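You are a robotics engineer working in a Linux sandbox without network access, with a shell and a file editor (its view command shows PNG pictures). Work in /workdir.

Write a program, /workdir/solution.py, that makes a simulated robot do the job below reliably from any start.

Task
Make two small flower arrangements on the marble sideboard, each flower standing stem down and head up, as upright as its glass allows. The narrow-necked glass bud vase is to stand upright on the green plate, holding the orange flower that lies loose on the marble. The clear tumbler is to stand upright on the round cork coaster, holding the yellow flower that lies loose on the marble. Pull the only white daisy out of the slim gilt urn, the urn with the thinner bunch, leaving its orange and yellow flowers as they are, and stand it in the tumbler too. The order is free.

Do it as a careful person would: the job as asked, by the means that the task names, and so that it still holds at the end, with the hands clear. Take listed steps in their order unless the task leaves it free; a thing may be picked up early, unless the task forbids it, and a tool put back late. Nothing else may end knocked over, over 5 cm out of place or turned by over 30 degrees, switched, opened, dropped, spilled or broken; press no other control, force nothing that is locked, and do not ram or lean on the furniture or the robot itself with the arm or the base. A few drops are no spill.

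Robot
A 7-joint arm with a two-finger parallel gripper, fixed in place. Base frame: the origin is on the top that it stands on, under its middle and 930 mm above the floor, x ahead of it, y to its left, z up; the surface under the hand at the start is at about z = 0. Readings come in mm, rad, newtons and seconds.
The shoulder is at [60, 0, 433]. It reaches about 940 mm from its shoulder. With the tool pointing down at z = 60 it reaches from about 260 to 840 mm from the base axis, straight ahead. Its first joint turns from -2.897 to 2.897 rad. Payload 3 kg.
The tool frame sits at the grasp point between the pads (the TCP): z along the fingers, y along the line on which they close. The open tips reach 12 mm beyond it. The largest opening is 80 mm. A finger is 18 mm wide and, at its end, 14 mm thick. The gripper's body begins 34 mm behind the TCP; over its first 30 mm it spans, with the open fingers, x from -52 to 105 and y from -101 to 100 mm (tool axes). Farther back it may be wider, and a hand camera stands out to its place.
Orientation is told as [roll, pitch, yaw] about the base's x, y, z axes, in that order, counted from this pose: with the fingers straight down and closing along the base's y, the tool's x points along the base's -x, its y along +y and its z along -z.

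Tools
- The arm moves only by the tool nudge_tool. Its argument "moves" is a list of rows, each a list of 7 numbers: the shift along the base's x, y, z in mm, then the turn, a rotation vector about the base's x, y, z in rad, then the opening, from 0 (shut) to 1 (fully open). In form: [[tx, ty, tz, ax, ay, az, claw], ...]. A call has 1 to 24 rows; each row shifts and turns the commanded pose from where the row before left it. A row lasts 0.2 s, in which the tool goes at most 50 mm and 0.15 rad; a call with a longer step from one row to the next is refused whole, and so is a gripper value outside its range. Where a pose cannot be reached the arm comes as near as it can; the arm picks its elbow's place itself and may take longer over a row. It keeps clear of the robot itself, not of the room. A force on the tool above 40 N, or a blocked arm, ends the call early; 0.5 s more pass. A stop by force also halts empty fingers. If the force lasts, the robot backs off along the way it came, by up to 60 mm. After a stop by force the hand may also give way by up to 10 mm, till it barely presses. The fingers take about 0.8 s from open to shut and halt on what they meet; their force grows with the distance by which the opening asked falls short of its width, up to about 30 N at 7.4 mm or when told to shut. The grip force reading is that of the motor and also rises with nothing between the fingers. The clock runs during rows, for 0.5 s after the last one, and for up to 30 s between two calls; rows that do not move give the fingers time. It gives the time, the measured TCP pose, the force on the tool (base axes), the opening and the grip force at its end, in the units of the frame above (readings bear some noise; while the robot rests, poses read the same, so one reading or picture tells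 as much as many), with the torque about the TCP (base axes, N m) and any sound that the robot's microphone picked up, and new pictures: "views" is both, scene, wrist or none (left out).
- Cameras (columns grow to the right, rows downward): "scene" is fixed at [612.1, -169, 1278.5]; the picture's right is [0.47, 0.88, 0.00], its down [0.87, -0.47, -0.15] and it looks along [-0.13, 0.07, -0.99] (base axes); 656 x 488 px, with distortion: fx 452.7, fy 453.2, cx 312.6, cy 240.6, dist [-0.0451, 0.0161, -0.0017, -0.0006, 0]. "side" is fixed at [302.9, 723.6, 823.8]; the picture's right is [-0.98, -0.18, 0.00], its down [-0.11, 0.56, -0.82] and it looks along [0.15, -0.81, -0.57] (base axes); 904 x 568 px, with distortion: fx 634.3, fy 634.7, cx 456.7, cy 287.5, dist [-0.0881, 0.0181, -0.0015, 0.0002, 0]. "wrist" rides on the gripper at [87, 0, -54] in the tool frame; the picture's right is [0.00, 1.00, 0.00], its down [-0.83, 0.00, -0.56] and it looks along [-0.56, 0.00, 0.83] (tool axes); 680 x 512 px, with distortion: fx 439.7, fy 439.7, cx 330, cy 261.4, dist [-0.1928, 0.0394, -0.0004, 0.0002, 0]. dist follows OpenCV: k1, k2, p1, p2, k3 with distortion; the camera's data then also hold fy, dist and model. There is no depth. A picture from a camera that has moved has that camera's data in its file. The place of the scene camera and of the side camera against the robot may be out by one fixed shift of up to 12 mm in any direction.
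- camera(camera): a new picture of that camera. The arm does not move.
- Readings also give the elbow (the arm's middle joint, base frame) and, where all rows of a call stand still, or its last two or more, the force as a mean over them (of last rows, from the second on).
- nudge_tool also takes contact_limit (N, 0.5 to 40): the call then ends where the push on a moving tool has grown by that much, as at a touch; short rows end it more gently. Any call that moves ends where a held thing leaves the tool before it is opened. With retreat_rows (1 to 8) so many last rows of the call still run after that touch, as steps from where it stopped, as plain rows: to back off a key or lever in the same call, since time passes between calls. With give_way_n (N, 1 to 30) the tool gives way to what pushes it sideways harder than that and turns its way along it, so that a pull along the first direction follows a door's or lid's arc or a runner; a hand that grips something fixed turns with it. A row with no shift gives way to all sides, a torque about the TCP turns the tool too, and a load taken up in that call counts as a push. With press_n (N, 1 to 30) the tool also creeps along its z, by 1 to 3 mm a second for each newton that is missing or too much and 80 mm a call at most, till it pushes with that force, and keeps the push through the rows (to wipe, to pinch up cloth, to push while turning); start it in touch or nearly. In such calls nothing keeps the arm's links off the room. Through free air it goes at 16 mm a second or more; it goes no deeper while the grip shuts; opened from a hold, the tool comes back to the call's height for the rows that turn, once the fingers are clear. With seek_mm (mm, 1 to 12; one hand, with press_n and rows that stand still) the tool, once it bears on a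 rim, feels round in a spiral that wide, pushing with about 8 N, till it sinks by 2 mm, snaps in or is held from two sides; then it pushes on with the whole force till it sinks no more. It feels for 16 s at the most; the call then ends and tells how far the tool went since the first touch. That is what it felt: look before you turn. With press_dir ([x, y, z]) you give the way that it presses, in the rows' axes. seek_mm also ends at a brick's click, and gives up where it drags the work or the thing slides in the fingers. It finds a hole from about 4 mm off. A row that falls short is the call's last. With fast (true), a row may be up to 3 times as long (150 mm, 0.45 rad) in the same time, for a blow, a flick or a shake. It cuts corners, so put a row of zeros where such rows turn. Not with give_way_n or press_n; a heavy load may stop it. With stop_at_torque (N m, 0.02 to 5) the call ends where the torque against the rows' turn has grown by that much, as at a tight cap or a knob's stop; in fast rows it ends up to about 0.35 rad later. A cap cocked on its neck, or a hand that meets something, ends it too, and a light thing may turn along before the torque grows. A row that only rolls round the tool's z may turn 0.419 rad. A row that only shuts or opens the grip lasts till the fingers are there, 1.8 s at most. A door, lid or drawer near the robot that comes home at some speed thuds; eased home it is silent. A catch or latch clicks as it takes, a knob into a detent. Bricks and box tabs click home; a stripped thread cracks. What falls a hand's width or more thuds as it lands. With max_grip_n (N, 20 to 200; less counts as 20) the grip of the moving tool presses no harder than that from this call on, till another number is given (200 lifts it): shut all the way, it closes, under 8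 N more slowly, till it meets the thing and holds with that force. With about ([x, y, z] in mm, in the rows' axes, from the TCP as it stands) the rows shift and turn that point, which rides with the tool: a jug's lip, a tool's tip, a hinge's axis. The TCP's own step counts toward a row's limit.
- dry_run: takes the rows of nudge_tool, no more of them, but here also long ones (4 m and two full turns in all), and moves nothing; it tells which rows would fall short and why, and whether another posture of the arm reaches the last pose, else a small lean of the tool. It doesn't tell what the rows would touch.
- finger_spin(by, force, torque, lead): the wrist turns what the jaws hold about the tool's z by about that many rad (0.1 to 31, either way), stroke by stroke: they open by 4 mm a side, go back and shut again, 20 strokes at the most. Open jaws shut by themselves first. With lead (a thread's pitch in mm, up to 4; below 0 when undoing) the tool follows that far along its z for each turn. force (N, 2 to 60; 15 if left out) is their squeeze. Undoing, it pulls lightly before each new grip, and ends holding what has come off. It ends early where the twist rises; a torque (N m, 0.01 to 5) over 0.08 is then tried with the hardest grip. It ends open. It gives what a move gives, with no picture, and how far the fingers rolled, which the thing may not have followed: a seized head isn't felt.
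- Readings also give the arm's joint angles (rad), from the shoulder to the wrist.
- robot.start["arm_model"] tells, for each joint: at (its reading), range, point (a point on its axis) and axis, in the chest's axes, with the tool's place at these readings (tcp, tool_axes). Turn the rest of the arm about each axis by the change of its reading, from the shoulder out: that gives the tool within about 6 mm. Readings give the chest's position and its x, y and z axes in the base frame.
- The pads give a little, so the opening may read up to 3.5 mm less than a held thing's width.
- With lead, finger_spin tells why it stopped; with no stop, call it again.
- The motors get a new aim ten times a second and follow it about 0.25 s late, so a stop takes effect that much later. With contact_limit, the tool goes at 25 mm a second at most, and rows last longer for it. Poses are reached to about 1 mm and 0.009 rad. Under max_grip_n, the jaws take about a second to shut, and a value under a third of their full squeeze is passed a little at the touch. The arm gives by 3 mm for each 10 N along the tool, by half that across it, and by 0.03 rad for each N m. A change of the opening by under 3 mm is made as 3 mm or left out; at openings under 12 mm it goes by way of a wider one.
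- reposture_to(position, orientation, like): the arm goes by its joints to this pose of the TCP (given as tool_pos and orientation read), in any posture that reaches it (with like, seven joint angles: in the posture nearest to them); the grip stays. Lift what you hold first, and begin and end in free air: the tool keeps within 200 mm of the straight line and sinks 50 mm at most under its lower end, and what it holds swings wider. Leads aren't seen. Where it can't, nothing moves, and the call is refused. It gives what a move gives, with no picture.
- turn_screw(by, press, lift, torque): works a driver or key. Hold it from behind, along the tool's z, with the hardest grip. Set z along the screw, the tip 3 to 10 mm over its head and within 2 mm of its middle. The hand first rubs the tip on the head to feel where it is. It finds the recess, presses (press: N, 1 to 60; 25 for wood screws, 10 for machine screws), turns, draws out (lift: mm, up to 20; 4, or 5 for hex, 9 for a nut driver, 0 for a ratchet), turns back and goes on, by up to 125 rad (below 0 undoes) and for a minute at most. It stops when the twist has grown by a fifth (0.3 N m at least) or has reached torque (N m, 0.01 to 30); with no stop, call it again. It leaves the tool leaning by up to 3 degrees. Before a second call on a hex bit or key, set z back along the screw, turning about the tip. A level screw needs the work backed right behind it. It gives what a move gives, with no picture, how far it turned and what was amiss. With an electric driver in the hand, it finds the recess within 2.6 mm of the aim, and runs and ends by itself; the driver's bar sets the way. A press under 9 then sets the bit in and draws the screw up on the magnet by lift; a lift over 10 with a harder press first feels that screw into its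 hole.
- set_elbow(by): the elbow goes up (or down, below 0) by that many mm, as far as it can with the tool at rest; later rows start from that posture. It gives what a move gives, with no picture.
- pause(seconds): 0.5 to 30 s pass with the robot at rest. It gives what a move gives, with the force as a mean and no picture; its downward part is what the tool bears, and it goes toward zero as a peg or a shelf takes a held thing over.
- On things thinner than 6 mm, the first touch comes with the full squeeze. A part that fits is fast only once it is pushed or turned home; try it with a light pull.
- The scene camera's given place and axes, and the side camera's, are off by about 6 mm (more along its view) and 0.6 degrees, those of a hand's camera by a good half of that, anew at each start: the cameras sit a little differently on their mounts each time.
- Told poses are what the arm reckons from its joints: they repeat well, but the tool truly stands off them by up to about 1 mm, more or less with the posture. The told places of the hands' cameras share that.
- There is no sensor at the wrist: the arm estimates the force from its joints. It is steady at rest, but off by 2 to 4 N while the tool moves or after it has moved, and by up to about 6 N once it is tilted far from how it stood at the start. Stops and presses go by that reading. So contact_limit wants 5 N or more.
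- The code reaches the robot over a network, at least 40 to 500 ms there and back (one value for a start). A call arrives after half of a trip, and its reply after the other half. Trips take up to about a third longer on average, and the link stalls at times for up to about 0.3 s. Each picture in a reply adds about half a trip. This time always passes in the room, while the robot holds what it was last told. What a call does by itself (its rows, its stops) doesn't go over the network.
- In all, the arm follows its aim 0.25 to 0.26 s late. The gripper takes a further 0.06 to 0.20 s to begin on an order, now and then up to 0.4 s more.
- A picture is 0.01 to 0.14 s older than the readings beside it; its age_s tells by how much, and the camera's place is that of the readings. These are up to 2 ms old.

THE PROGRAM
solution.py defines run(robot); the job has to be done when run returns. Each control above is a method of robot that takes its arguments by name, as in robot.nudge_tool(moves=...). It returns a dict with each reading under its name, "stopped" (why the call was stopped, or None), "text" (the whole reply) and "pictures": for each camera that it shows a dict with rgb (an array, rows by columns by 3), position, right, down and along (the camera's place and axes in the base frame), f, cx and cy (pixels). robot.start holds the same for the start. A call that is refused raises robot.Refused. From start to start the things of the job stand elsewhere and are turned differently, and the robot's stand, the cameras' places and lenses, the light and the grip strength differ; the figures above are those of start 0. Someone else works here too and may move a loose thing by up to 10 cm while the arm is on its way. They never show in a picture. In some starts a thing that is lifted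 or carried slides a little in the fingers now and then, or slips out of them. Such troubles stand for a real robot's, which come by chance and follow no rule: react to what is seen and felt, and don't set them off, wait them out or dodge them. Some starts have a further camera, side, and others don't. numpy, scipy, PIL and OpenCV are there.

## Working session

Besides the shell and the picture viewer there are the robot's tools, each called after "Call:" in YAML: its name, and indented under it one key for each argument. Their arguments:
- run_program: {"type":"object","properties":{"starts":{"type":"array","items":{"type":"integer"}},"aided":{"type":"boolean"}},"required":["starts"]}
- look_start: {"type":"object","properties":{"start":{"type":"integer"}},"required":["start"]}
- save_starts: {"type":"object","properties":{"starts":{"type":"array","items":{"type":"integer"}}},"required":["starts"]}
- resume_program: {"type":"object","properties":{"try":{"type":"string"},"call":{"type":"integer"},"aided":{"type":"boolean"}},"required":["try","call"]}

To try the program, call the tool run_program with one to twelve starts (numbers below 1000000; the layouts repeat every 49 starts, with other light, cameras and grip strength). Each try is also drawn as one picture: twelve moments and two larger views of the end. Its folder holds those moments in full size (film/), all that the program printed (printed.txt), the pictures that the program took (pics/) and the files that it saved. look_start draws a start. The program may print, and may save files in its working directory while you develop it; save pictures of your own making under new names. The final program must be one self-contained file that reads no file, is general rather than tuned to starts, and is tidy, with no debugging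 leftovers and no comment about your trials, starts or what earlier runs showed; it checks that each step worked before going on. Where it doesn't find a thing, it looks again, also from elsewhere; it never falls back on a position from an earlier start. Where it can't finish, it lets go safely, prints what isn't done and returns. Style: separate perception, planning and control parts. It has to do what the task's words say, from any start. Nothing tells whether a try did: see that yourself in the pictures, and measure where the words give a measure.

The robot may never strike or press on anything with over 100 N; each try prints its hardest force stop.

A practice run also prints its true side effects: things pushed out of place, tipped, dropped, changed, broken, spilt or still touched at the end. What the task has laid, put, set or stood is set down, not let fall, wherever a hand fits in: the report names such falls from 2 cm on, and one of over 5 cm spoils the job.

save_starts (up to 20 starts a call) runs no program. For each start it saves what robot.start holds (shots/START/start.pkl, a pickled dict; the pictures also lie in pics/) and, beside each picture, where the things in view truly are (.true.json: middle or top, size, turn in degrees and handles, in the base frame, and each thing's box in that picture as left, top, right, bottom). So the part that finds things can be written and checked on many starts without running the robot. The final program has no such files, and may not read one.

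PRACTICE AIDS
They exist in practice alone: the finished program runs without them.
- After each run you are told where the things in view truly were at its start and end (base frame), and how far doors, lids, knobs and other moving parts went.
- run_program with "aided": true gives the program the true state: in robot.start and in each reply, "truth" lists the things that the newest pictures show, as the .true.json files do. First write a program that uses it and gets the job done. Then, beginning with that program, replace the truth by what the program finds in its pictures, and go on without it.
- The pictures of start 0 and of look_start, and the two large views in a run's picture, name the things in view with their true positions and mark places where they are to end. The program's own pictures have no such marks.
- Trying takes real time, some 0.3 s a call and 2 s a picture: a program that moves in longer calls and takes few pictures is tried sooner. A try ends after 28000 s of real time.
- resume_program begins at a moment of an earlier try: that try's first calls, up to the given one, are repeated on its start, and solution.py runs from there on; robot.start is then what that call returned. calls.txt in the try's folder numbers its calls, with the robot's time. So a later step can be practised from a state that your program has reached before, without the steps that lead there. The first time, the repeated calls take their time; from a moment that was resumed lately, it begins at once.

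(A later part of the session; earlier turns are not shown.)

```bash
cd /workdir; ls; ls src x runs; wc -l src/*.py; cat src/00_head.py src/10_geometry.py src/15_things.py src/20_camera.py
```

```text
base.py
carve.npz
dev.py
feas.py
kin_test.py
mont.py
pics
runs
shots
solution.py
src
start0
summ.py
summ2.py
t.py
truelay.py
v
x
runs:
004_start0
005_start0

src:
00_head.py
10_geometry.py
15_things.py
20_camera.py
30_arm.py
32_room.py
34_search.py
36_moves.py

x:
common.py
e1.py
e2.py
   15 src/00_head.py
  107 src/10_geometry.py
   91 src/15_things.py
   51 src/20_camera.py
  100 src/30_arm.py
  134 src/32_room.py
  190 src/34_search.py
  173 src/36_moves.py
  861 total
"""Makes two small flower arrangements on a marble sideboard.

The parts, in order: geometry, the things and their sizes, perception (pictures
to places), planning (places to motions), control (motions to robot calls) and
the job itself, which looks, acts and checks step by step.
"""

from dataclasses import dataclass, field

import cv2
import numpy as np
from scipy import ndimage, optimize
from scipy.spatial.transform import Rotation


# =============================================================================
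# Geometry (mm and rad, base frame; a pose is a 4 x 4 matrix)
# =============================================================================

UP = np.array([0.0, 0.0, 1.0])
TOOL_DOWN = np.diag([-1.0, 1.0, -1.0])


def unit(v):
    v = np.asarray(v, float)
    return v / np.maximum(np.linalg.norm(v, axis=-1, keepdims=True), 1e-12)


def norm(v):
    return float(np.linalg.norm(v))


def at_height(p, z):
    return np.array([p[0], p[1], z], float)


def heading(angle):
    return np.array([np.cos(angle), np.sin(angle), 0.0])


def bearing(v):
    return float(np.arctan2(v[1], v[0]))


def wrap(angle):
    return (angle + np.pi) % (2 * np.pi) - np.pi


def angle_between(a, b):
    return float(np.arccos(np.clip(unit(a) @ unit(b), -1, 1)))


def turn(axis, angle):
    return Rotation.from_rotvec(unit(axis) * angle).as_matrix()


def turn_between(a, b):
    """The shortest turn that takes direction a to direction b."""
    return turn(np.cross(a, b), angle_between(a, b))


def rotvec(matrix):
    return Rotation.from_matrix(matrix).as_rotvec()


def make_pose(axes, position):
    pose = np.eye(4)
    pose[:3, :3] = axes
    pose[:3, 3] = position
    return pose


def tool_axes(along, closing):
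    """Tool axes with the fingers along one direction, closing as near as may be along another."""
    z = unit(along)
    y = unit(closing - (closing @ z) * z)
    return np.column_stack([np.cross(y, z), y, z])


def shifted(pose, shift):
    return make_pose(pose[:3, :3], pose[:3, 3] + shift)


def turned_about(pose, matrix, pivot):
    return make_pose(matrix @ pose[:3, :3], pivot + matrix @ (pose[:3, 3] - pivot))


def to_base(pose, points):
    return np.asarray(points, float) @ pose[:3, :3].T + pose[:3, 3]


def to_local(pose, points):
    return (np.asarray(points, float) - pose[:3, 3]) @ pose[:3, :3]


def blend(a, b, part):
    step = Rotation.from_rotvec(rotvec(b[:3, :3] @ a[:3, :3].T) * part).as_matrix()
    return make_pose(step @ a[:3, :3], a[:3, 3] + part * (b[:3, 3] - a[:3, 3]))


def pose_gap(a, b):
    return norm(b[:3, 3] - a[:3, 3]), norm(rotvec(b[:3, :3] @ a[:3, :3].T))


def poses_between(a, b, step_mm, step_rad):
    distance, angle = pose_gap(a, b)
    count = max(1, int(np.ceil(max(distance / step_mm, angle / step_rad))))
    return [blend(a, b, (k + 1) / count) for k in range(count)]


def circle_points(centre, radius, count):
    angles = np.linspace(0, 2 * np.pi, count, endpoint=False)
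    return centre + radius * np.column_stack([np.cos(angles), np.sin(angles), np.zeros(count)])


def nearest_to_rays(origins, directions):
    """The point that lies nearest to some rays, and its greatest distance from one."""
    across = [np.eye(3) - np.outer(d, d) for d in unit(directions)]
    point = np.linalg.lstsq(sum(across), sum(m @ o for m, o in zip(across, origins)), rcond=None)[0]
    return point, max(norm(m @ (point - o)) for m, o in zip(across, origins))


# =============================================================================
# The things and their sizes
# =============================================================================

@dataclass(frozen=True)
class Round:
    """A round thing, known in pictures by the circle of its upper edge."""
    name: str
    radius: float
    height: float
    floor: float    # height of the face that it carries things on


@dataclass(frozen=True)
class Urn:
    name: str
    bunch_radius: float
    bunch_height: float
    rings: tuple    # its outline: inner, outer, low, high, rounding


@dataclass(frozen=True)
class Kind:
    name: str
    length: float   # from the stem's tip to the middle of the head
    hold: float     # from the stem's tip to where the fingers take it


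VASE = Round('bud vase', 11.3, 150.0, 12.0)
TUMBLER = Round('tumbler', 39.0, 92.0, 12.0)
PLATE = Round('green plate', 100.0, 19.0, 6.0)
COASTER = Round('cork coaster', 50.0, 6.0, 6.0)
SUPPORT = {VASE: PLATE, TUMBLER: COASTER}
OUTLINE = {
    VASE: ((0, 15, 0, 68, 20), (0, 0, 60, 138, 14)),
    TUMBLER: ((0, 38, 0, 90, 3),),
    PLATE: ((0, 96, 0, 4, 3), (75, 97, 0, 17, 3)),
    COASTER: ((0, 48, 0, 4, 2),)}

SLIM_URN = Urn('slim urn', 140.0, 325.0, ((0, 72, 0, 100, 5), (0, 70, 120, 240, 30),
                                          (0, 108, 290, 300, 36), (116, 116, 330, 370, 33)))
FULL_URN = Urn('full urn', 178.0, 330.0, ((0, 72, 0, 100, 5), (0, 80, 130, 240, 35), (0, 0, 330, 330, 182)))
HOLDER_FLOOR, HOLDER_TOP = 184.0, 236.0

ORANGE = Kind('orange flower', 225.0, 172.0)
YELLOW = Kind('yellow flower', 225.0, 172.0)
DAISY = Kind('white daisy', 268.0, 224.0)
STEM_RADIUS, HEAD_RADIUS = 2.5, 33.0
LEAF_DEPTH = 33.0       # the leaves begin this far below the middle of a head
RESTING_HEAD = 22.5     # the middle of a lying flower's head above the marble
MIRROR_FRAME = 62.0     # how far the mirror's frame stands out from the wall


@dataclass
class Flower:
    kind: Kind
    tip: np.ndarray
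    axis: np.ndarray

    def at(self, distance):
        return self.tip + np.multiply.outer(distance, self.axis)

    @property
    def head(self):
        return self.at(self.kind.length)

    def moved(self, pose):
        return Flower(self.kind, to_base(pose, self.tip), pose[:3, :3] @ self.axis)


@dataclass
class Marble:
    """The sideboard's top: a strip between the wall and the front edge."""
    outward: np.ndarray
    back: float
    front: float

    def holds(self, points, margin=0.0):
        depth = np.asarray(points) @ self.outward
        return (depth > self.back + margin) & (depth < self.front - margin)


@dataclass
class Layout:
    """Where things are believed to be. A place is the middle of a thing's foot."""
    marble: Marble = None
    urns: dict = field(default_factory=dict)
    places: dict = field(default_factory=dict)
    flowers: dict = field(default_factory=dict)


# =============================================================================
# Perception: pictures
# =============================================================================

class View:
    """A picture with its camera."""

    def __init__(self, picture):
        self.rgb = np.ascontiguousarray(np.asarray(picture['rgb'])[:, :, :3], np.uint8)
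        self.eye = np.array(picture['position'], float)
        self.axes = Rotation.from_matrix(
            np.column_stack([picture['right'], picture['down'], picture['along']])).as_matrix()
        self.focal = np.array([picture['f'], picture.get('fy', picture['f'])], float)
        self.middle = np.array([picture['cx'], picture['cy']], float)
        self.dist = np.array(picture.get('dist', np.zeros(5)), float)
        self.size = np.array(self.rgb.shape[1::-1])

    def distort(self, flat):
        k1, k2, p1, p2, k3 = self.dist
        x, y = flat[..., 0], flat[..., 1]
        r2 = x * x + y * y
        gain = 1 + r2 * (k1 + r2 * (k2 + r2 * k3))
        return np.stack([x * gain + 2 * p1 * x * y + p2 * (r2 + 2 * x * x),
                         y * gain + 2 * p2 * x * y + p1 * (r2 + 2 * y * y)], axis=-1)

    def project(self, points):
        """Pixels (column, row) of points; those behind the camera fall far outside."""
        local = (np.asarray(points, float) - self.eye) @ self.axes
        flat = np.clip(local[..., :2] / np.maximum(local[..., 2:], 1e-3), -3, 3)
        return np.where(local[..., 2:] > 1, self.distort(flat) * self.focal + self.middle, -1e3)

    def rays(self, pixels):
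        target = (np.asarray(pixels, float) - self.middle) / self.focal
        flat = target.copy()
        for _ in range(20):
            flat += target - self.distort(flat)
        return unit(np.concatenate([flat, np.ones_like(flat[..., :1])], axis=-1)) @ self.axes.T

    def on_level(self, pixels, z):
        """Where the rays of pixels meet the level plane at height z."""
        rays = self.rays(pixels)
        return self.eye + rays * (z - self.eye[2]) / np.minimum(rays[..., 2:], -1e-3)

    def shows(self, points, border=2):
        pixels = self.project(points)
        return np.all((pixels > border) & (pixels < self.size - 1 - border), axis=-1)

    def mm_per_pixel(self, point):
        return norm(point - self.eye) / self.focal[0]
```

```bash
cd /workdir; cat src/30_arm.py src/32_room.py
```

```text
# =============================================================================
# Planning: the arm's kinematics
# =============================================================================

SHOULDER = np.array([60.0, 0.0, 433.0])
UPPER_ARM, ELBOW_OFFSET, FOREARM, WRIST_OFFSET, HAND_LENGTH = 316.0, 82.5, 384.0, 88.0, 207.0
JOINT_LOW = np.array([-2.862, -1.727, -2.862, 0.105, -2.862, -0.575, -3.647])
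JOINT_HIGH = np.array([2.862, 1.727, 2.862, 3.036, 2.862, 3.124, 2.076])
QUARTER = np.array([[1.0, 0, 0], [0, 0, -1], [0, 1, 0]])
LINK_TWIST = [np.eye(3), QUARTER.T, QUARTER, QUARTER, QUARTER.T, QUARTER, QUARTER]
LINK_SHIFT = np.array([SHOULDER, [0, 0, 0], [0, -UPPER_ARM, 0], [ELBOW_OFFSET, 0, 0],
                       [-ELBOW_OFFSET, FOREARM, 0], [0, 0, 0], [WRIST_OFFSET, -HAND_LENGTH, 0]])
JOINT_SIGN = np.array([1, 1, 1, -1, 1, -1, 1.0])
JOINT_ZERO = np.array([0, 0, 0, 0, 0, np.pi, np.pi])


def about_z(angles):
    out = np.zeros(np.shape(angles) + (3, 3))
    out[..., 0, 0] = out[..., 1, 1] = np.cos(angles)
    out[..., 1, 0] = np.sin(angles)
    out[..., 0, 1] = -out[..., 1, 0]
    out[..., 2, 2] = 1
    return out


def link_frames(joints):
    """Axes (n, 7, 3, 3) and origins (n, 7, 3) of the links; the last link is the tool."""
    spins = about_z(np.atleast_2d(joints) * JOINT_SIGN + JOINT_ZERO)
    axes, origins = np.empty_like(spins), np.empty(spins.shape[:3])
    frame, origin = np.eye(3), np.zeros(3)
    for k in range(7):
        origin = origin + frame @ LINK_SHIFT[k]
        frame = frame @ LINK_TWIST[k] @ spins[:, k]
        axes[:, k], origins[:, k] = frame, origin
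    return axes, origins


def tool_pose(joints):
    axes, origins = link_frames(joints)
    return make_pose(axes[0, 6], origins[0, 6])


def joint_margin(joints):
    return np.minimum(joints - JOINT_LOW, JOINT_HIGH - joints).min(axis=-1)


def postures(pose, margin=0.1, step=0.06):
    """Joint angles (n, 7) that reach a tool pose, sampled over the last joint's range."""
    q7 = np.tile(np.arange(JOINT_LOW[6] + margin, JOINT_HIGH[6] - margin, step), 2)
    branch = np.repeat([1.0, -1.0], len(q7) // 2)
    frame6 = pose[:3, :3] @ about_z(-q7 - np.pi) @ QUARTER.T
    back = SHOULDER - (pose[:3, 3] - frame6 @ LINK_SHIFT[6])
    upper, fore = np.hypot(UPPER_ARM, ELBOW_OFFSET), np.hypot(FOREARM, ELBOW_OFFSET)
    cos_bend = ((back ** 2).sum(1) - upper ** 2 - fore ** 2) / (2 * upper * fore)
    q4 = np.arctan2(ELBOW_OFFSET, UPPER_ARM) + np.arctan2(ELBOW_OFFSET, FOREARM) + np.arccos(np.clip(cos_bend, -1, 1))
    vx = UPPER_ARM * np.sin(q4) + ELBOW_OFFSET * (1 - np.cos(q4))
    vy = -UPPER_ARM * np.cos(q4) - ELBOW_OFFSET * np.sin(q4) - FOREARM
    local = np.einsum('nij,ni->nj', frame6, back)
    sin5 = local[:, 2] / vx
    q5 = np.arctan2(sin5, branch * np.sqrt(np.maximum(1 - sin5 ** 2, 0)))
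    spin6 = np.arctan2(vy, vx * np.cos(q5)) - np.arctan2(local[:, 1], local[:, 0])
    q6 = wrap(np.pi - spin6 - 1.3) + 1.3
    frame3 = frame6 @ about_z(-spin6) @ QUARTER.T @ about_z(-q5) @ QUARTER @ about_z(q4) @ QUARTER.T
    q1 = np.arctan2(frame3[:, 1, 2], frame3[:, 0, 2])
    q2 = np.arccos(np.clip(frame3[:, 2, 2], -1, 1))
    q3 = np.arctan2(frame3[:, 2, 1], -frame3[:, 2, 0])
    exists = (np.abs(cos_bend) < 1) & (np.abs(sin5) < 1)
    forward = np.column_stack([q1, q2, q3, q4, q5, q6, q7])[exists]
    backward = np.column_stack([wrap(q1 + np.pi), -q2, wrap(q3 + np.pi), q4, q5, q6, q7])[exists]
    found = np.vstack([forward, backward])
    return found[joint_margin(found) > margin]


def jacobians(axes, origins):
    """How the tool moves (in m) and turns for each joint: (n, 6, 7)."""
    spin = axes[:, :, :, 2] * JOINT_SIGN[:, None]
    move = np.cross(spin, origins[:, 6:7] - origins) / 1000
    return np.concatenate([move, spin], axis=2).transpose(0, 2, 1)


def follow(joints, poses):
    """Postures (steps, n, 7) that follow tool poses with least joint motion, and the worst miss in mm."""
    joints = np.atleast_2d(joints).copy()
    track, worst = [], np.zeros(len(joints))
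    for pose in poses:
        for attempt in range(4):
            axes, origins = link_frames(joints)
            twist = 0.5 * np.cross(axes[:, 6].transpose(0, 2, 1), pose[:3, :3].T).sum(1)
            error = np.hstack([(pose[:3, 3] - origins[:, 6]) / 1000, twist])
            miss = np.linalg.norm(error * [1000, 1000, 1000, 200, 200, 200], axis=1)
            if attempt == 3 or miss.max() < 0.3:
                break
            jac = jacobians(axes, origins)
            gain = np.linalg.solve(jac @ jac.transpose(0, 2, 1) + 2e-4 * np.eye(6), error[:, :, None])
            joints = joints + np.clip((jac.transpose(0, 2, 1) @ gain)[:, :, 0], -0.3, 0.3)
        worst = np.maximum(worst, miss)
        track.append(joints)
    return np.array(track), worst


# =============================================================================
# Planning: clearance
# =============================================================================

# Balls that cover the arm: link, centre in the link's frame, radius.
ARM_BALLS = np.array([
    (0, 0, -65, 0, 66), (1, 0, 0, 65, 66), (1, 0, -60, 30, 66), (1, 0, -130, 0, 64), (1, 0, -190, 0, 62),
    (2, 0, 0, -80, 62), (2, 35, 25, -40, 62), (2, 82, 55, 0, 64),
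    (3, 0, 0, 55, 64), (3, -40, 45, 25, 62), (3, -82, 100, 0, 62),
    (4, 0, 0, -235, 62), (4, 0, 30, -190, 56), (4, 0, 65, -145, 44), (4, 0, 85, -100, 38), (4, 0, 88, -55, 40),
    (4, 0, 80, 0, 58), (4, 0, 35, 0, 54),
    (5, 0, 0, 5, 54), (5, 45, 12, 0, 54), (5, 88, 38, 0, 52), (5, 88, -15, 0, 50)], float)
ARM_LINKS = ARM_BALLS[:, 0].astype(int)
TRUNK_BALLS, LIMB_BALLS, WRIST_BALLS = slice(0, 5), slice(0, 16), slice(13, None)

# Balls that cover the gripper's body and its camera, in the tool frame.
PALM_BALLS = np.array(
    [(0, y, -52, 21) for y in np.linspace(-84, 84, 7)] + [(0, y, -84, 28) for y in np.linspace(-78, 78, 5)]
    + [(-36, 0, -60, 27), (92, 0, -65, 22), (56, 0, -82, 13), (0, 0, -135, 48), (0, -62, -128, 32), (0, 75, -112, 22)])
FULL_OPENING = 80.0
NO_LOAD = np.zeros((0, 4))

# The robot's own stand, foot and camera pole.
STAND_MIDDLE, STAND_HALF = np.array([-22.0, 42.0, 0.0]), np.array([175.0, 175.0, 102.0])
POLE_AT, POLE_RADIUS = np.array([-150.0, 170.0]), 30.0
FOOT_BALLS = np.array([(25, 0, 150, 115), (60, 0, 240, 70), (60, 0, 310, 68), (60, 0, 380, 66)], float)
CEILING = 1120.0


class Hand:
    """The gripper at some opening, with what it holds, as balls in the tool frame."""

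    def __init__(self, opening=FULL_OPENING, load=NO_LOAD, near_top=False):
        half = opening / 2
        fingers = [(0, side * (half + 7), 3, 11.5) for side in (1, -1)]
        fingers += [(0, side * (half + 15), -18, 15) for side in (1, -1)]
        self.balls = np.vstack([PALM_BALLS, fingers, load])
        self.loaded = len(load) > 0
        self.top_slack = np.zeros(len(self.balls))
        self.top_slack[len(PALM_BALLS):] = 25.0 if near_top else 0.0


class Room:
    """What the arm must keep off: rings about upright axes, rods, the marble and the wall."""

    def __init__(self, rings=(), rods=(), wall=None):
        self.rings = np.array(rings, float).reshape(-1, 7)   # x, y, inner, outer, low, high, rounding
        self.rods = np.array(rods, float).reshape(-1, 7)     # one end, other end, radius
        self.wall = wall                                     # normal into the room, offset

    def distance(self, points):
        """From points to the nearest thing that stands on the marble or behind it."""
        x, y, z = points[..., 0], points[..., 1], points[..., 2]
        nearest = CEILING - z
        if self.wall is not None:
            nearest = np.minimum(nearest, points @ self.wall[0] - self.wall[1])
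        for cx, cy, inner, outer, low, high, rounding in self.rings:
            out = np.sqrt((x - cx) ** 2 + (y - cy) ** 2)
            side = out - outer if inner == 0 else np.maximum(inner - out, out - outer)
            over = np.maximum(low - z, z - high)
            gap = np.sqrt(np.maximum(side, 0) ** 2 + np.maximum(over, 0) ** 2) + np.minimum(np.maximum(side, over), 0)
            nearest = np.minimum(nearest, gap - rounding)
        for rod in self.rods:
            span, offset = rod[3:6] - rod[:3], points - rod[:3]
            part = np.clip(offset @ span / max(span @ span, 1e-6), 0, 1)
            nearest = np.minimum(nearest, np.linalg.norm(offset - part[..., None] * span, axis=-1) - rod[6])
        return nearest


def stand_distance(points):
    beyond = np.abs(points - STAND_MIDDLE) - STAND_HALF
    box = np.linalg.norm(np.maximum(beyond, 0), axis=-1) + np.minimum(beyond.max(-1), 0)
    return np.minimum(box, np.linalg.norm(points[..., :2] - POLE_AT, axis=-1) - POLE_RADIUS)


def ball_gap(centres, radii, other_centres, other_radii):
    """The least gap between two sets of balls, for each of n postures."""
    squared = ((centres ** 2).sum(-1)[:, :, None] + (other_centres ** 2).sum(-1)[:, None, :]
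               - 2 * centres @ other_centres.transpose(0, 2, 1))
    return (np.sqrt(np.maximum(squared, 0)) - radii[:, None] - other_radii).min(axis=(1, 2))


def hand_clearance(centres, room, hand):
    free = np.minimum(np.minimum(room.distance(centres), stand_distance(centres)), centres[..., 2] + hand.top_slack)
    return (free - hand.balls[:, 3]).min(axis=-1)


def clearance(joints, room, hand):
    """The free space in mm round the arm and round the hand, for each posture."""
    axes, origins = link_frames(joints)
    arm = origins[:, ARM_LINKS] + np.einsum('nkij,kj->nki', axes[:, ARM_LINKS], ARM_BALLS[:, 1:4])
    tool = origins[:, 6:7] + hand.balls[:, :3] @ axes[:, 6].transpose(0, 2, 1)
    radii, foot = ARM_BALLS[:, 4], FOOT_BALLS[None, :, :3]
    arm_free = (np.minimum(np.minimum(room.distance(arm), stand_distance(arm)), arm[..., 2]) - radii).min(axis=1)
    arm_free = np.minimum.reduce([
        arm_free, ball_gap(arm[:, WRIST_BALLS], radii[WRIST_BALLS], arm[:, TRUNK_BALLS], radii[TRUNK_BALLS]),
        ball_gap(arm[:, WRIST_BALLS], radii[WRIST_BALLS], foot, FOOT_BALLS[:, 3])])
    hand_free = np.minimum.reduce([
        hand_clearance(tool, room, hand), ball_gap(tool, hand.balls[:, 3], foot, FOOT_BALLS[:, 3]),
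        ball_gap(tool, hand.balls[:, 3], arm[:, LIMB_BALLS], radii[LIMB_BALLS] - 12)])
    return arm_free, hand_free


def room_of(layout, without=()):
    """The obstacles of a layout, but for the named things."""
    rings, rods = [], []
    outlines = [(urn.rings, place) for urn, place in layout.urns.items()]
    outlines += [(OUTLINE[thing], place) for thing, place in layout.places.items() if thing not in without]
    for outline, place in outlines:
        rings += [(place[0], place[1], inner, outer, low + place[2], high + place[2], rounding)
                  for inner, outer, low, high, rounding in outline]
    for kind, flower in layout.flowers.items():
        if kind not in without:
            rods += [(*flower.tip, *flower.head, 4.0), (*flower.head, *flower.head, HEAD_RADIUS)]
    wall = layout.marble and (layout.marble.outward, layout.marble.back + MIRROR_FRAME)
    return Room(rings, rods, wall)


def glass_load(glass, foot, pose):
    """Balls, in the frame of a tool pose, that cover a glass with its foot at some place."""
    if glass is VASE:
        balls = [(foot + UP * z, r) for z, r in ((55, 36), (100, 18))]
        balls += [(p, 14) for p in circle_points(foot + UP * 13, 22, 6)]
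    else:
        balls = [(p, 19) for z in (18, 72) for p in circle_points(foot + UP * z, 23, 7)]
    return np.array([(*to_local(pose, centre), radius) for centre, radius in balls])


def flower_load(held):
    """Balls that cover a flower given in the tool frame."""
    stem = held.at(np.linspace(5, held.kind.length - 75, 8))
    return np.vstack([np.column_stack([stem, np.full(len(stem), 6.0)]), [*held.head, HEAD_RADIUS - 5]])
```

```bash
cd /workdir; cat src/34_search.py src/36_moves.py
```

```text
# =============================================================================
# Planning: choosing a posture and a way to it
# =============================================================================

@dataclass
class Leg:
    """A straight move of the tool to a pose."""
    pose: np.ndarray
    room: Room
    hand: Hand


@dataclass
class Manoeuvre:
    """Straight moves that begin at the first leg's pose; cost tells how unwelcome it is."""
    legs: list
    cost: float = 0.0
    note: object = None
    joints: np.ndarray = None       # the posture to begin in, once chosen
    last_joints: np.ndarray = None

    @property
    def poses(self):
        return [leg.pose for leg in self.legs]


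LEAST_ARM_GAP, LEAST_HAND_GAP, LEAST_JOINT_MARGIN, LEAST_BEND = 12.0, 3.0, 0.08, 0.68
JOINT_WEIGHT = np.array([1.0, 1.0, 0.8, 0.8, 0.5, 0.5, 0.3])


def tightness(gap, wanted, least):
    """A cost that grows as a gap falls below the wanted one, and is infinite below the least."""
    return np.where(gap < least, np.inf, (np.maximum(wanted - gap, 0) / (wanted - least)) ** 2)


def hand_cost(gap):
    return 4 * tightness(gap, 30.0, LEAST_HAND_GAP)


def posture_cost(track, room, hand):
    """The worst cost along a track (steps, n, 7), and that part of it which is the hand's."""
    arm_gap, hand_gap = (gap.reshape(track.shape[:2]).min(0) for gap in clearance(track.reshape(-1, 7), room, hand))
    return np.array([4 * tightness(arm_gap, 55.0, LEAST_ARM_GAP), hand_cost(hand_gap),
                     3 * tightness(joint_margin(track).min(0), 0.4, LEAST_JOINT_MARGIN),
                     3 * tightness(track[..., 3].min(0), 1.1, LEAST_BEND)])


def rehearse(legs, joints):
    """The cost of the legs from each of some postures, and the postures at their end."""
    worst = posture_cost(joints[None], legs[0].room, legs[0].hand)
    last = joints.copy()
    for before, leg in zip(legs, legs[1:]):
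        alive = np.flatnonzero(np.isfinite(worst.sum(0)))
        if not len(alive):
            break
        track, miss = follow(last[alive], poses_between(before.pose, leg.pose, 25.0, 0.15))
        worst[:, alive] = np.maximum(worst[:, alive], posture_cost(track, leg.room, leg.hand))
        worst[0, alive[miss > 1.5]] = np.inf
        last[alive] = track[-1]
    return worst.sum(0), last


def least_cost(manoeuvre):
    """A lower bound on a manoeuvre's cost, from the hand alone."""
    gap = min(hand_clearance(to_base(leg.pose, leg.hand.balls[:, :3]), leg.room, leg.hand) for leg in manoeuvre.legs)
    return manoeuvre.cost + float(hand_cost(gap))


def ranked(manoeuvres, now, count=1, stay=False):
    """The cheapest manoeuvres that the arm can do, each with its posture; with stay, from the posture now."""
    bounded = sorted(((least_cost(m), k) for k, m in enumerate(manoeuvres)))
    best = []
    for bound, k in bounded:
        if not np.isfinite(bound) or (len(best) >= count and bound >= best[count - 1].cost):
            break
        legs = manoeuvres[k].legs
        joints = now[None] if stay else postures(legs[0].pose, step=0.12)
        if not len(joints):
            continue
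        cost, last = rehearse(legs, joints)
        if not stay:
            cost = cost + 0.15 * np.linalg.norm((joints - now) * JOINT_WEIGHT, axis=1) + 0.15 * joints[:, 2] ** 2
        pick = int(np.argmin(cost))
        if np.isfinite(cost[pick]):
            best.append(Manoeuvre(legs, manoeuvres[k].cost + cost[pick], manoeuvres[k].note, joints[pick], last[pick]))
            best.sort(key=lambda m: m.cost)
    return best[:count]


def cheapest(manoeuvres, now, stay=False):
    return next(iter(ranked(manoeuvres, now, 1, stay)), None)


class Transit:
    """Finds a free way between two postures, as a list of postures joined by straight joint motions."""

    def __init__(self, start, goal, room, hand, margin, marble=None):
        self.ends, self.room, self.hand, self.margin, self.marble = np.array([start, goal]), room, hand, margin, marble
        self.end_gaps = self.gaps(self.ends)
        self.random = np.random.default_rng(1)

    def gaps(self, joints):
        arm_gap, hand_gap = clearance(joints, self.room, self.hand)
        gap = np.minimum(arm_gap - 10, hand_gap)
        if self.marble is not None:
            over_marble = self.marble.front - link_frames(joints)[1][:, 6] @ self.marble.outward
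            gap = np.minimum(gap, over_marble)
        return gap

    def free(self, joints):
        """Near the two ends the way may be as tight as they are."""
        away = np.linalg.norm((joints[:, None] - self.ends) * JOINT_WEIGHT, axis=2)
        return self.gaps(joints) >= np.minimum(self.margin, (self.end_gaps - 1.5 + 30 * away).min(axis=1))

    def reach(self, a, b):
        """How far the straight way from a to b is free: the posture there, and whether it is b."""
        count = int(np.linalg.norm((b - a) * JOINT_WEIGHT) / 0.03) + 2
        steps = np.linspace(a, b, count)
        blocked = np.flatnonzero(~self.free(steps))
        return (b, True) if not len(blocked) else (steps[max(blocked[0] - 2, 0)], False)

    def grow(self, tree, target):
        nodes, parents = tree
        near = int(np.argmin((((np.array(nodes) - target) * JOINT_WEIGHT) ** 2).sum(1)))
        node, arrived = self.reach(nodes[near], target)
        if arrived or norm(node - nodes[near]) > 0.04:
            nodes.append(node)
            parents.append(near)
            return node, arrived
        return None, False

    def sample(self, tree):
        if self.random.random() < 0.5:
            around = tree[0][self.random.integers(len(tree[0]))]
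        else:
            around = self.ends[0] + self.random.random() * (self.ends[1] - self.ends[0])
        spread = self.random.choice([0.15, 0.3, 0.6])
        return np.clip(around + self.random.normal(size=7) * spread / JOINT_WEIGHT, JOINT_LOW + 0.15, JOINT_HIGH - 0.15)

    def shorten(self, path):
        for _ in range(60):
            if len(path) == 2:
                break
            i, j = sorted(self.random.choice(len(path) - 1, 2, replace=False))
            a = path[i] + self.random.random() * (path[i + 1] - path[i])
            b = path[j] + self.random.random() * (path[j + 1] - path[j])
            if self.reach(a, b)[1]:
                path = path[:i + 1] + [a, b] + path[j + 1:]
        short, i = [path[0]], 0
        while i < len(path) - 1:
            i = next((j for j in range(len(path) - 1, i + 1, -1) if self.reach(path[i], path[j])[1]), i + 1)
            short.append(path[i])
        return short

    def find(self, tries):
        if self.reach(*self.ends)[1]:
            return list(self.ends)
        trees = [([end], [-1]) for end in self.ends]
        for k in range(tries):
            node, _ = self.grow(trees[k % 2], self.sample(trees[k % 2]))
            if node is not None and self.grow(trees[1 - k % 2], node)[1]:
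                halves = []
                for nodes, parents in trees:
                    half, index = [], len(nodes) - 1
                    while index >= 0:
                        half.append(nodes[index])
                        index = parents[index]
                    halves.append(half)
                return self.shorten(halves[0][::-1] + halves[1][1:])
        return None


def find_way(start, goal, room, hand, marble=None):
    """A way with as wide a berth as can be had; given the marble, it keeps the hand above it if it can."""
    for margin, keep_over, tries in ((35.0, marble, 400), (20.0, marble, 600), (20.0, None, 600), (8.0, None, 1500)):
        way = Transit(start, goal, room, hand, margin, keep_over).find(tries)
        if way is not None:
            return way
    return None


def short_hops(way):
    """Splits a way into hops in which the tool stays near a straight line."""
    hops = []
    for a, b in zip(way, way[1:]):
        count = int(np.ceil(max(np.abs((b - a) * JOINT_WEIGHT).max() / 0.6, 1e-6)))
        hops += list(np.linspace(a, b, count + 1)[1:])
    return hops


# =============================================================================
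# Planning: the manoeuvres of the job
# =============================================================================

CAMERA_AT, CAMERA_ALONG = np.array([86.7, 0.0, -53.7]), unit([-0.562, 0.0, 0.827])
CAMERA_AXES = tool_axes(CAMERA_ALONG, np.array([0.0, 1.0, 0.0]))
AROUND = np.radians(np.arange(0, 360, 15))
APPROACH_OPENING = {VASE: 60.0, TUMBLER: 34.0}
STEM_OPENING = 36.0
STEM_SEAT = 2.0     # a held stem lies this far beyond the TCP, in the middle of the pads


def leaning(azimuth, tilt):
    """The downward direction, tilted towards an azimuth."""
    return heading(azimuth) * np.sin(tilt) - UP * np.cos(tilt)


def look_options(target, distance, sights, room, hand, rolls=AROUND[::3]):
    """Poses from which the wrist camera sees a target along one of some (direction, cost) pairs."""
    options = []
    for along, cost in sights:
        level = unit(np.cross(along, UP)) if abs(along[2]) < 0.99 else np.array([0.0, 1.0, 0.0])
        for roll in rolls:
            axes = tool_axes(along, turn(along, roll) @ level) @ CAMERA_AXES.T
            pose = make_pose(axes, target - along * distance - axes @ CAMERA_AT)
            options.append(Manoeuvre([Leg(pose, room, hand)], cost + 0.2 * (1 + pose[2, 2])))
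    return options


def glass_grips(glass, foot):
    """Tool poses, with costs, that hold the vase by its neck or the tumbler by its wall."""
    for azimuth in AROUND:
        for tilt in np.radians([0, 15, -15, 25, -25, 35, -35, 45, -45]):
            axes = tool_axes(leaning(azimuth, tilt), heading(azimuth + np.pi / 2))
            cost = 1.2 * tilt ** 2
            if glass is VASE:
                yield make_pose(axes, foot + UP * (glass.height - 22)), cost
            else:
                for side in (1, -1):
                    wall = foot + side * axes[:, 1] * (glass.radius - 0.8) + UP * (glass.height - 9)
                    yield make_pose(axes, wall), cost


def glass_approach(glass, grip):
    """The two poses by which the open hand comes to a grip, and leaves it."""
    if glass is VASE:
        return shifted(grip, -grip[:3, 2] * 60 + UP * 15), shifted(grip, -grip[:3, 2] * 25)
    return shifted(grip, -grip[:3, 2] * 35 + UP * 32), shifted(grip, UP * 30)


def glass_picks(layout, glass):
    """Legs: before the glass, just before it, at it, lifted."""
    foot, room = layout.places[glass], room_of(layout, [glass])
    whole_room, open_hand = room_of(layout), Hand(APPROACH_OPENING[glass])
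    options = []
    for grip, cost in glass_grips(glass, foot):
        far, near = glass_approach(glass, grip)
        full_hand = Hand(20.0, glass_load(glass, foot, grip), near_top=True)
        options.append(Manoeuvre([Leg(far, whole_room, open_hand), Leg(near, room, open_hand),
                                  Leg(grip, room, open_hand), Leg(shifted(grip, UP * 18), room, full_hand)], cost))
    return options


def glass_carries(layout, glass, pose, foot, goal):
    """Ways to carry a held glass upright to a goal, low if possible.

    The last four legs: over the goal, set down, and two by which the open hand leaves.
    """
    load = glass_load(glass, foot, pose)
    carrying, setting, leaving = Hand(20.0, load, near_top=True), Hand(20.0), Hand(APPROACH_OPENING[glass])
    room, low_room = room_of(layout, [glass]), room_of(layout, [glass, PLATE, COASTER])
    across = unit(np.cross(goal - foot, UP))
    options = []
    for spin in np.radians([0, 25, -25, 50, -50, 80, -80, 110, -110, 145, -145]):
        def holding(place, part):
            return shifted(turned_about(pose, turn(UP, spin * part), foot), place - foot)
        down = holding(goal, 1)
        far, near = glass_approach(glass, down)
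        for height in (36.0, 80.0, 125.0, 185.0):
            for detour in (0, 70, -70, 140, -140):
                start, end = at_height(foot, height), at_height(goal, height)
                middle = (start + end) / 2 + across * detour
                route = [holding(start + (middle - start) * part, part / 2) for part in (0, 0.5, 1)]
                route += [holding(middle + (end - middle) * part, 0.5 + part / 2) for part in (0.5, 1)]
                legs = [Leg(pose, low_room, setting)] + [Leg(p, low_room if height < 50 else room, carrying) for p in route]
                legs += [Leg(down, room, setting), Leg(near, room, leaving), Leg(far, room, leaving)]
                off_marble = not layout.marble.holds(middle, 60)
                options.append(Manoeuvre(legs, 0.15 * spin ** 2 + (height - 36) / 25 + abs(detour) / 150 + 5 * off_marble))
    return options


def plan_glass_move(layout, glass, goal, now):
    """The pick from which the glass can best be carried to the goal."""
    best, best_cost = None, np.inf
    for pick in ranked(glass_picks(layout, glass), now, 12):
        if pick.cost >= best_cost:
            break
        lifted_foot = layout.places[glass] + pick.poses[3][:3, 3] - pick.poses[2][:3, 3]
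        carry = cheapest(glass_carries(layout, glass, pick.poses[3], lifted_foot, goal), pick.last_joints, stay=True)
        if carry is not None and pick.cost + carry.cost < best_cost:
            best, best_cost = pick, pick.cost + carry.cost
    return best


def lying_picks(layout, flower):
    """Legs: above the stem, at it, lifted. The head lies on the side away from the camera."""
    room, closing = room_of(layout, [flower.kind]), unit(np.cross(UP, flower.axis))
    hand = Hand(STEM_OPENING, near_top=True)
    options = []
    for pitch in np.radians([0, 8, 18, -5]):
        for roll in np.radians([0, 12, -12, 24, -24]):
            for nearer in (0.0, 10.0):
                axes = turn(flower.axis, roll) @ turn(closing, -pitch) @ tool_axes(-UP, closing)
                grip = make_pose(axes, flower.at(flower.kind.hold - nearer) - axes[:, 2] * STEM_SEAT)
                full = Hand(5.0, flower_load(flower.moved(np.linalg.inv(grip))), near_top=True)
                legs = [Leg(shifted(grip, -axes[:, 2] * 75), room, hand), Leg(grip, room, hand),
                        Leg(shifted(grip, UP * 35), room, hand), Leg(shifted(grip, UP * 70), room, full)]
                options.append(Manoeuvre(legs, 6 * pitch ** 2 + 8 * roll ** 2 + nearer / 10 + 0.5 * (pitch < 0)))
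    return options


def daisy_picks(layout):
    """Legs: beside the daisy, at its stem, drawn out of the holder, above the bunch."""
    daisy, room, hand = layout.flowers[DAISY], room_of(layout, [DAISY]), Hand(STEM_OPENING)
    options = []
    for azimuth in AROUND:
        for pitch in np.radians([15, 22, 29, 36]):
            along = leaning(azimuth, np.pi / 2 - pitch)
            towards_palm = np.arcsin(-along @ daisy.axis)
            if towards_palm > np.radians(26):
                continue
            axes = tool_axes(along, np.cross(along, daisy.axis))
            grip = make_pose(axes, daisy.at(DAISY.hold) - along * STEM_SEAT)
            legs = [Leg(shifted(grip, -heading(azimuth) * 60 + UP * 18), room, hand), Leg(grip, room, hand),
                    Leg(shifted(grip, UP * (HOLDER_TOP - HOLDER_FLOOR + 15)), room, hand),
                    Leg(shifted(grip, UP * 250), room, hand)]
            options.append(Manoeuvre(legs, 5 * max(towards_palm, 0) ** 2))
    return options


def stem_stances(glass, foot):
    """Where a stem's tip may stand in a glass and how it then leans, as (tip, axis) pairs."""
    floor = foot + UP * (glass.floor + 1.5)
    if glass is VASE:
        return [(floor, UP)]
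    return [(floor + heading(a) * TIP_OUT, unit(heading(a) * (RIM_OUT - TIP_OUT) + UP * (glass.height - glass.floor)))
            for a in AROUND[::2]]


TIP_OUT, RIM_OUT = 17.0, 30.0


def insertions(layout, held, glass):
    """Legs: the tip above the glass, the stem standing in it, the open hand drawn back."""
    foot = layout.places[glass]
    room, whole_room = room_of(layout, [held.kind, glass]), room_of(layout, [held.kind])
    full, shut, leaving = Hand(5.0, flower_load(held)), Hand(5.0, flower_load(held)[-3:]), Hand(STEM_OPENING)
    in_hand = tool_axes(held.axis, np.array([0.0, 1.0, 0.0]))
    options = []
    for tip, axis in stem_stances(glass, foot):
        for azimuth in AROUND:
            axes = tool_axes(axis, heading(azimuth)) @ in_hand.T
            forward = unit(at_height(axes[:, 2], 0))
            if axis @ forward < -0.05:
                continue
            down = make_pose(axes, tip - axes @ held.tip)
            above = shifted(down, UP * (glass.height - glass.floor + 25))
            legs = [Leg(above, room, full), Leg(down, room, shut), Leg(shifted(down, -axes[:, 2] * 30), room, leaving),
                    Leg(shifted(down, -axes[:, 2] * 60 + UP * 10), whole_room, leaving)]
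            options.append(Manoeuvre(legs, 3 * (norm(axis[:2]) - axis @ forward), Flower(held.kind, tip, axis)))
    return options
```

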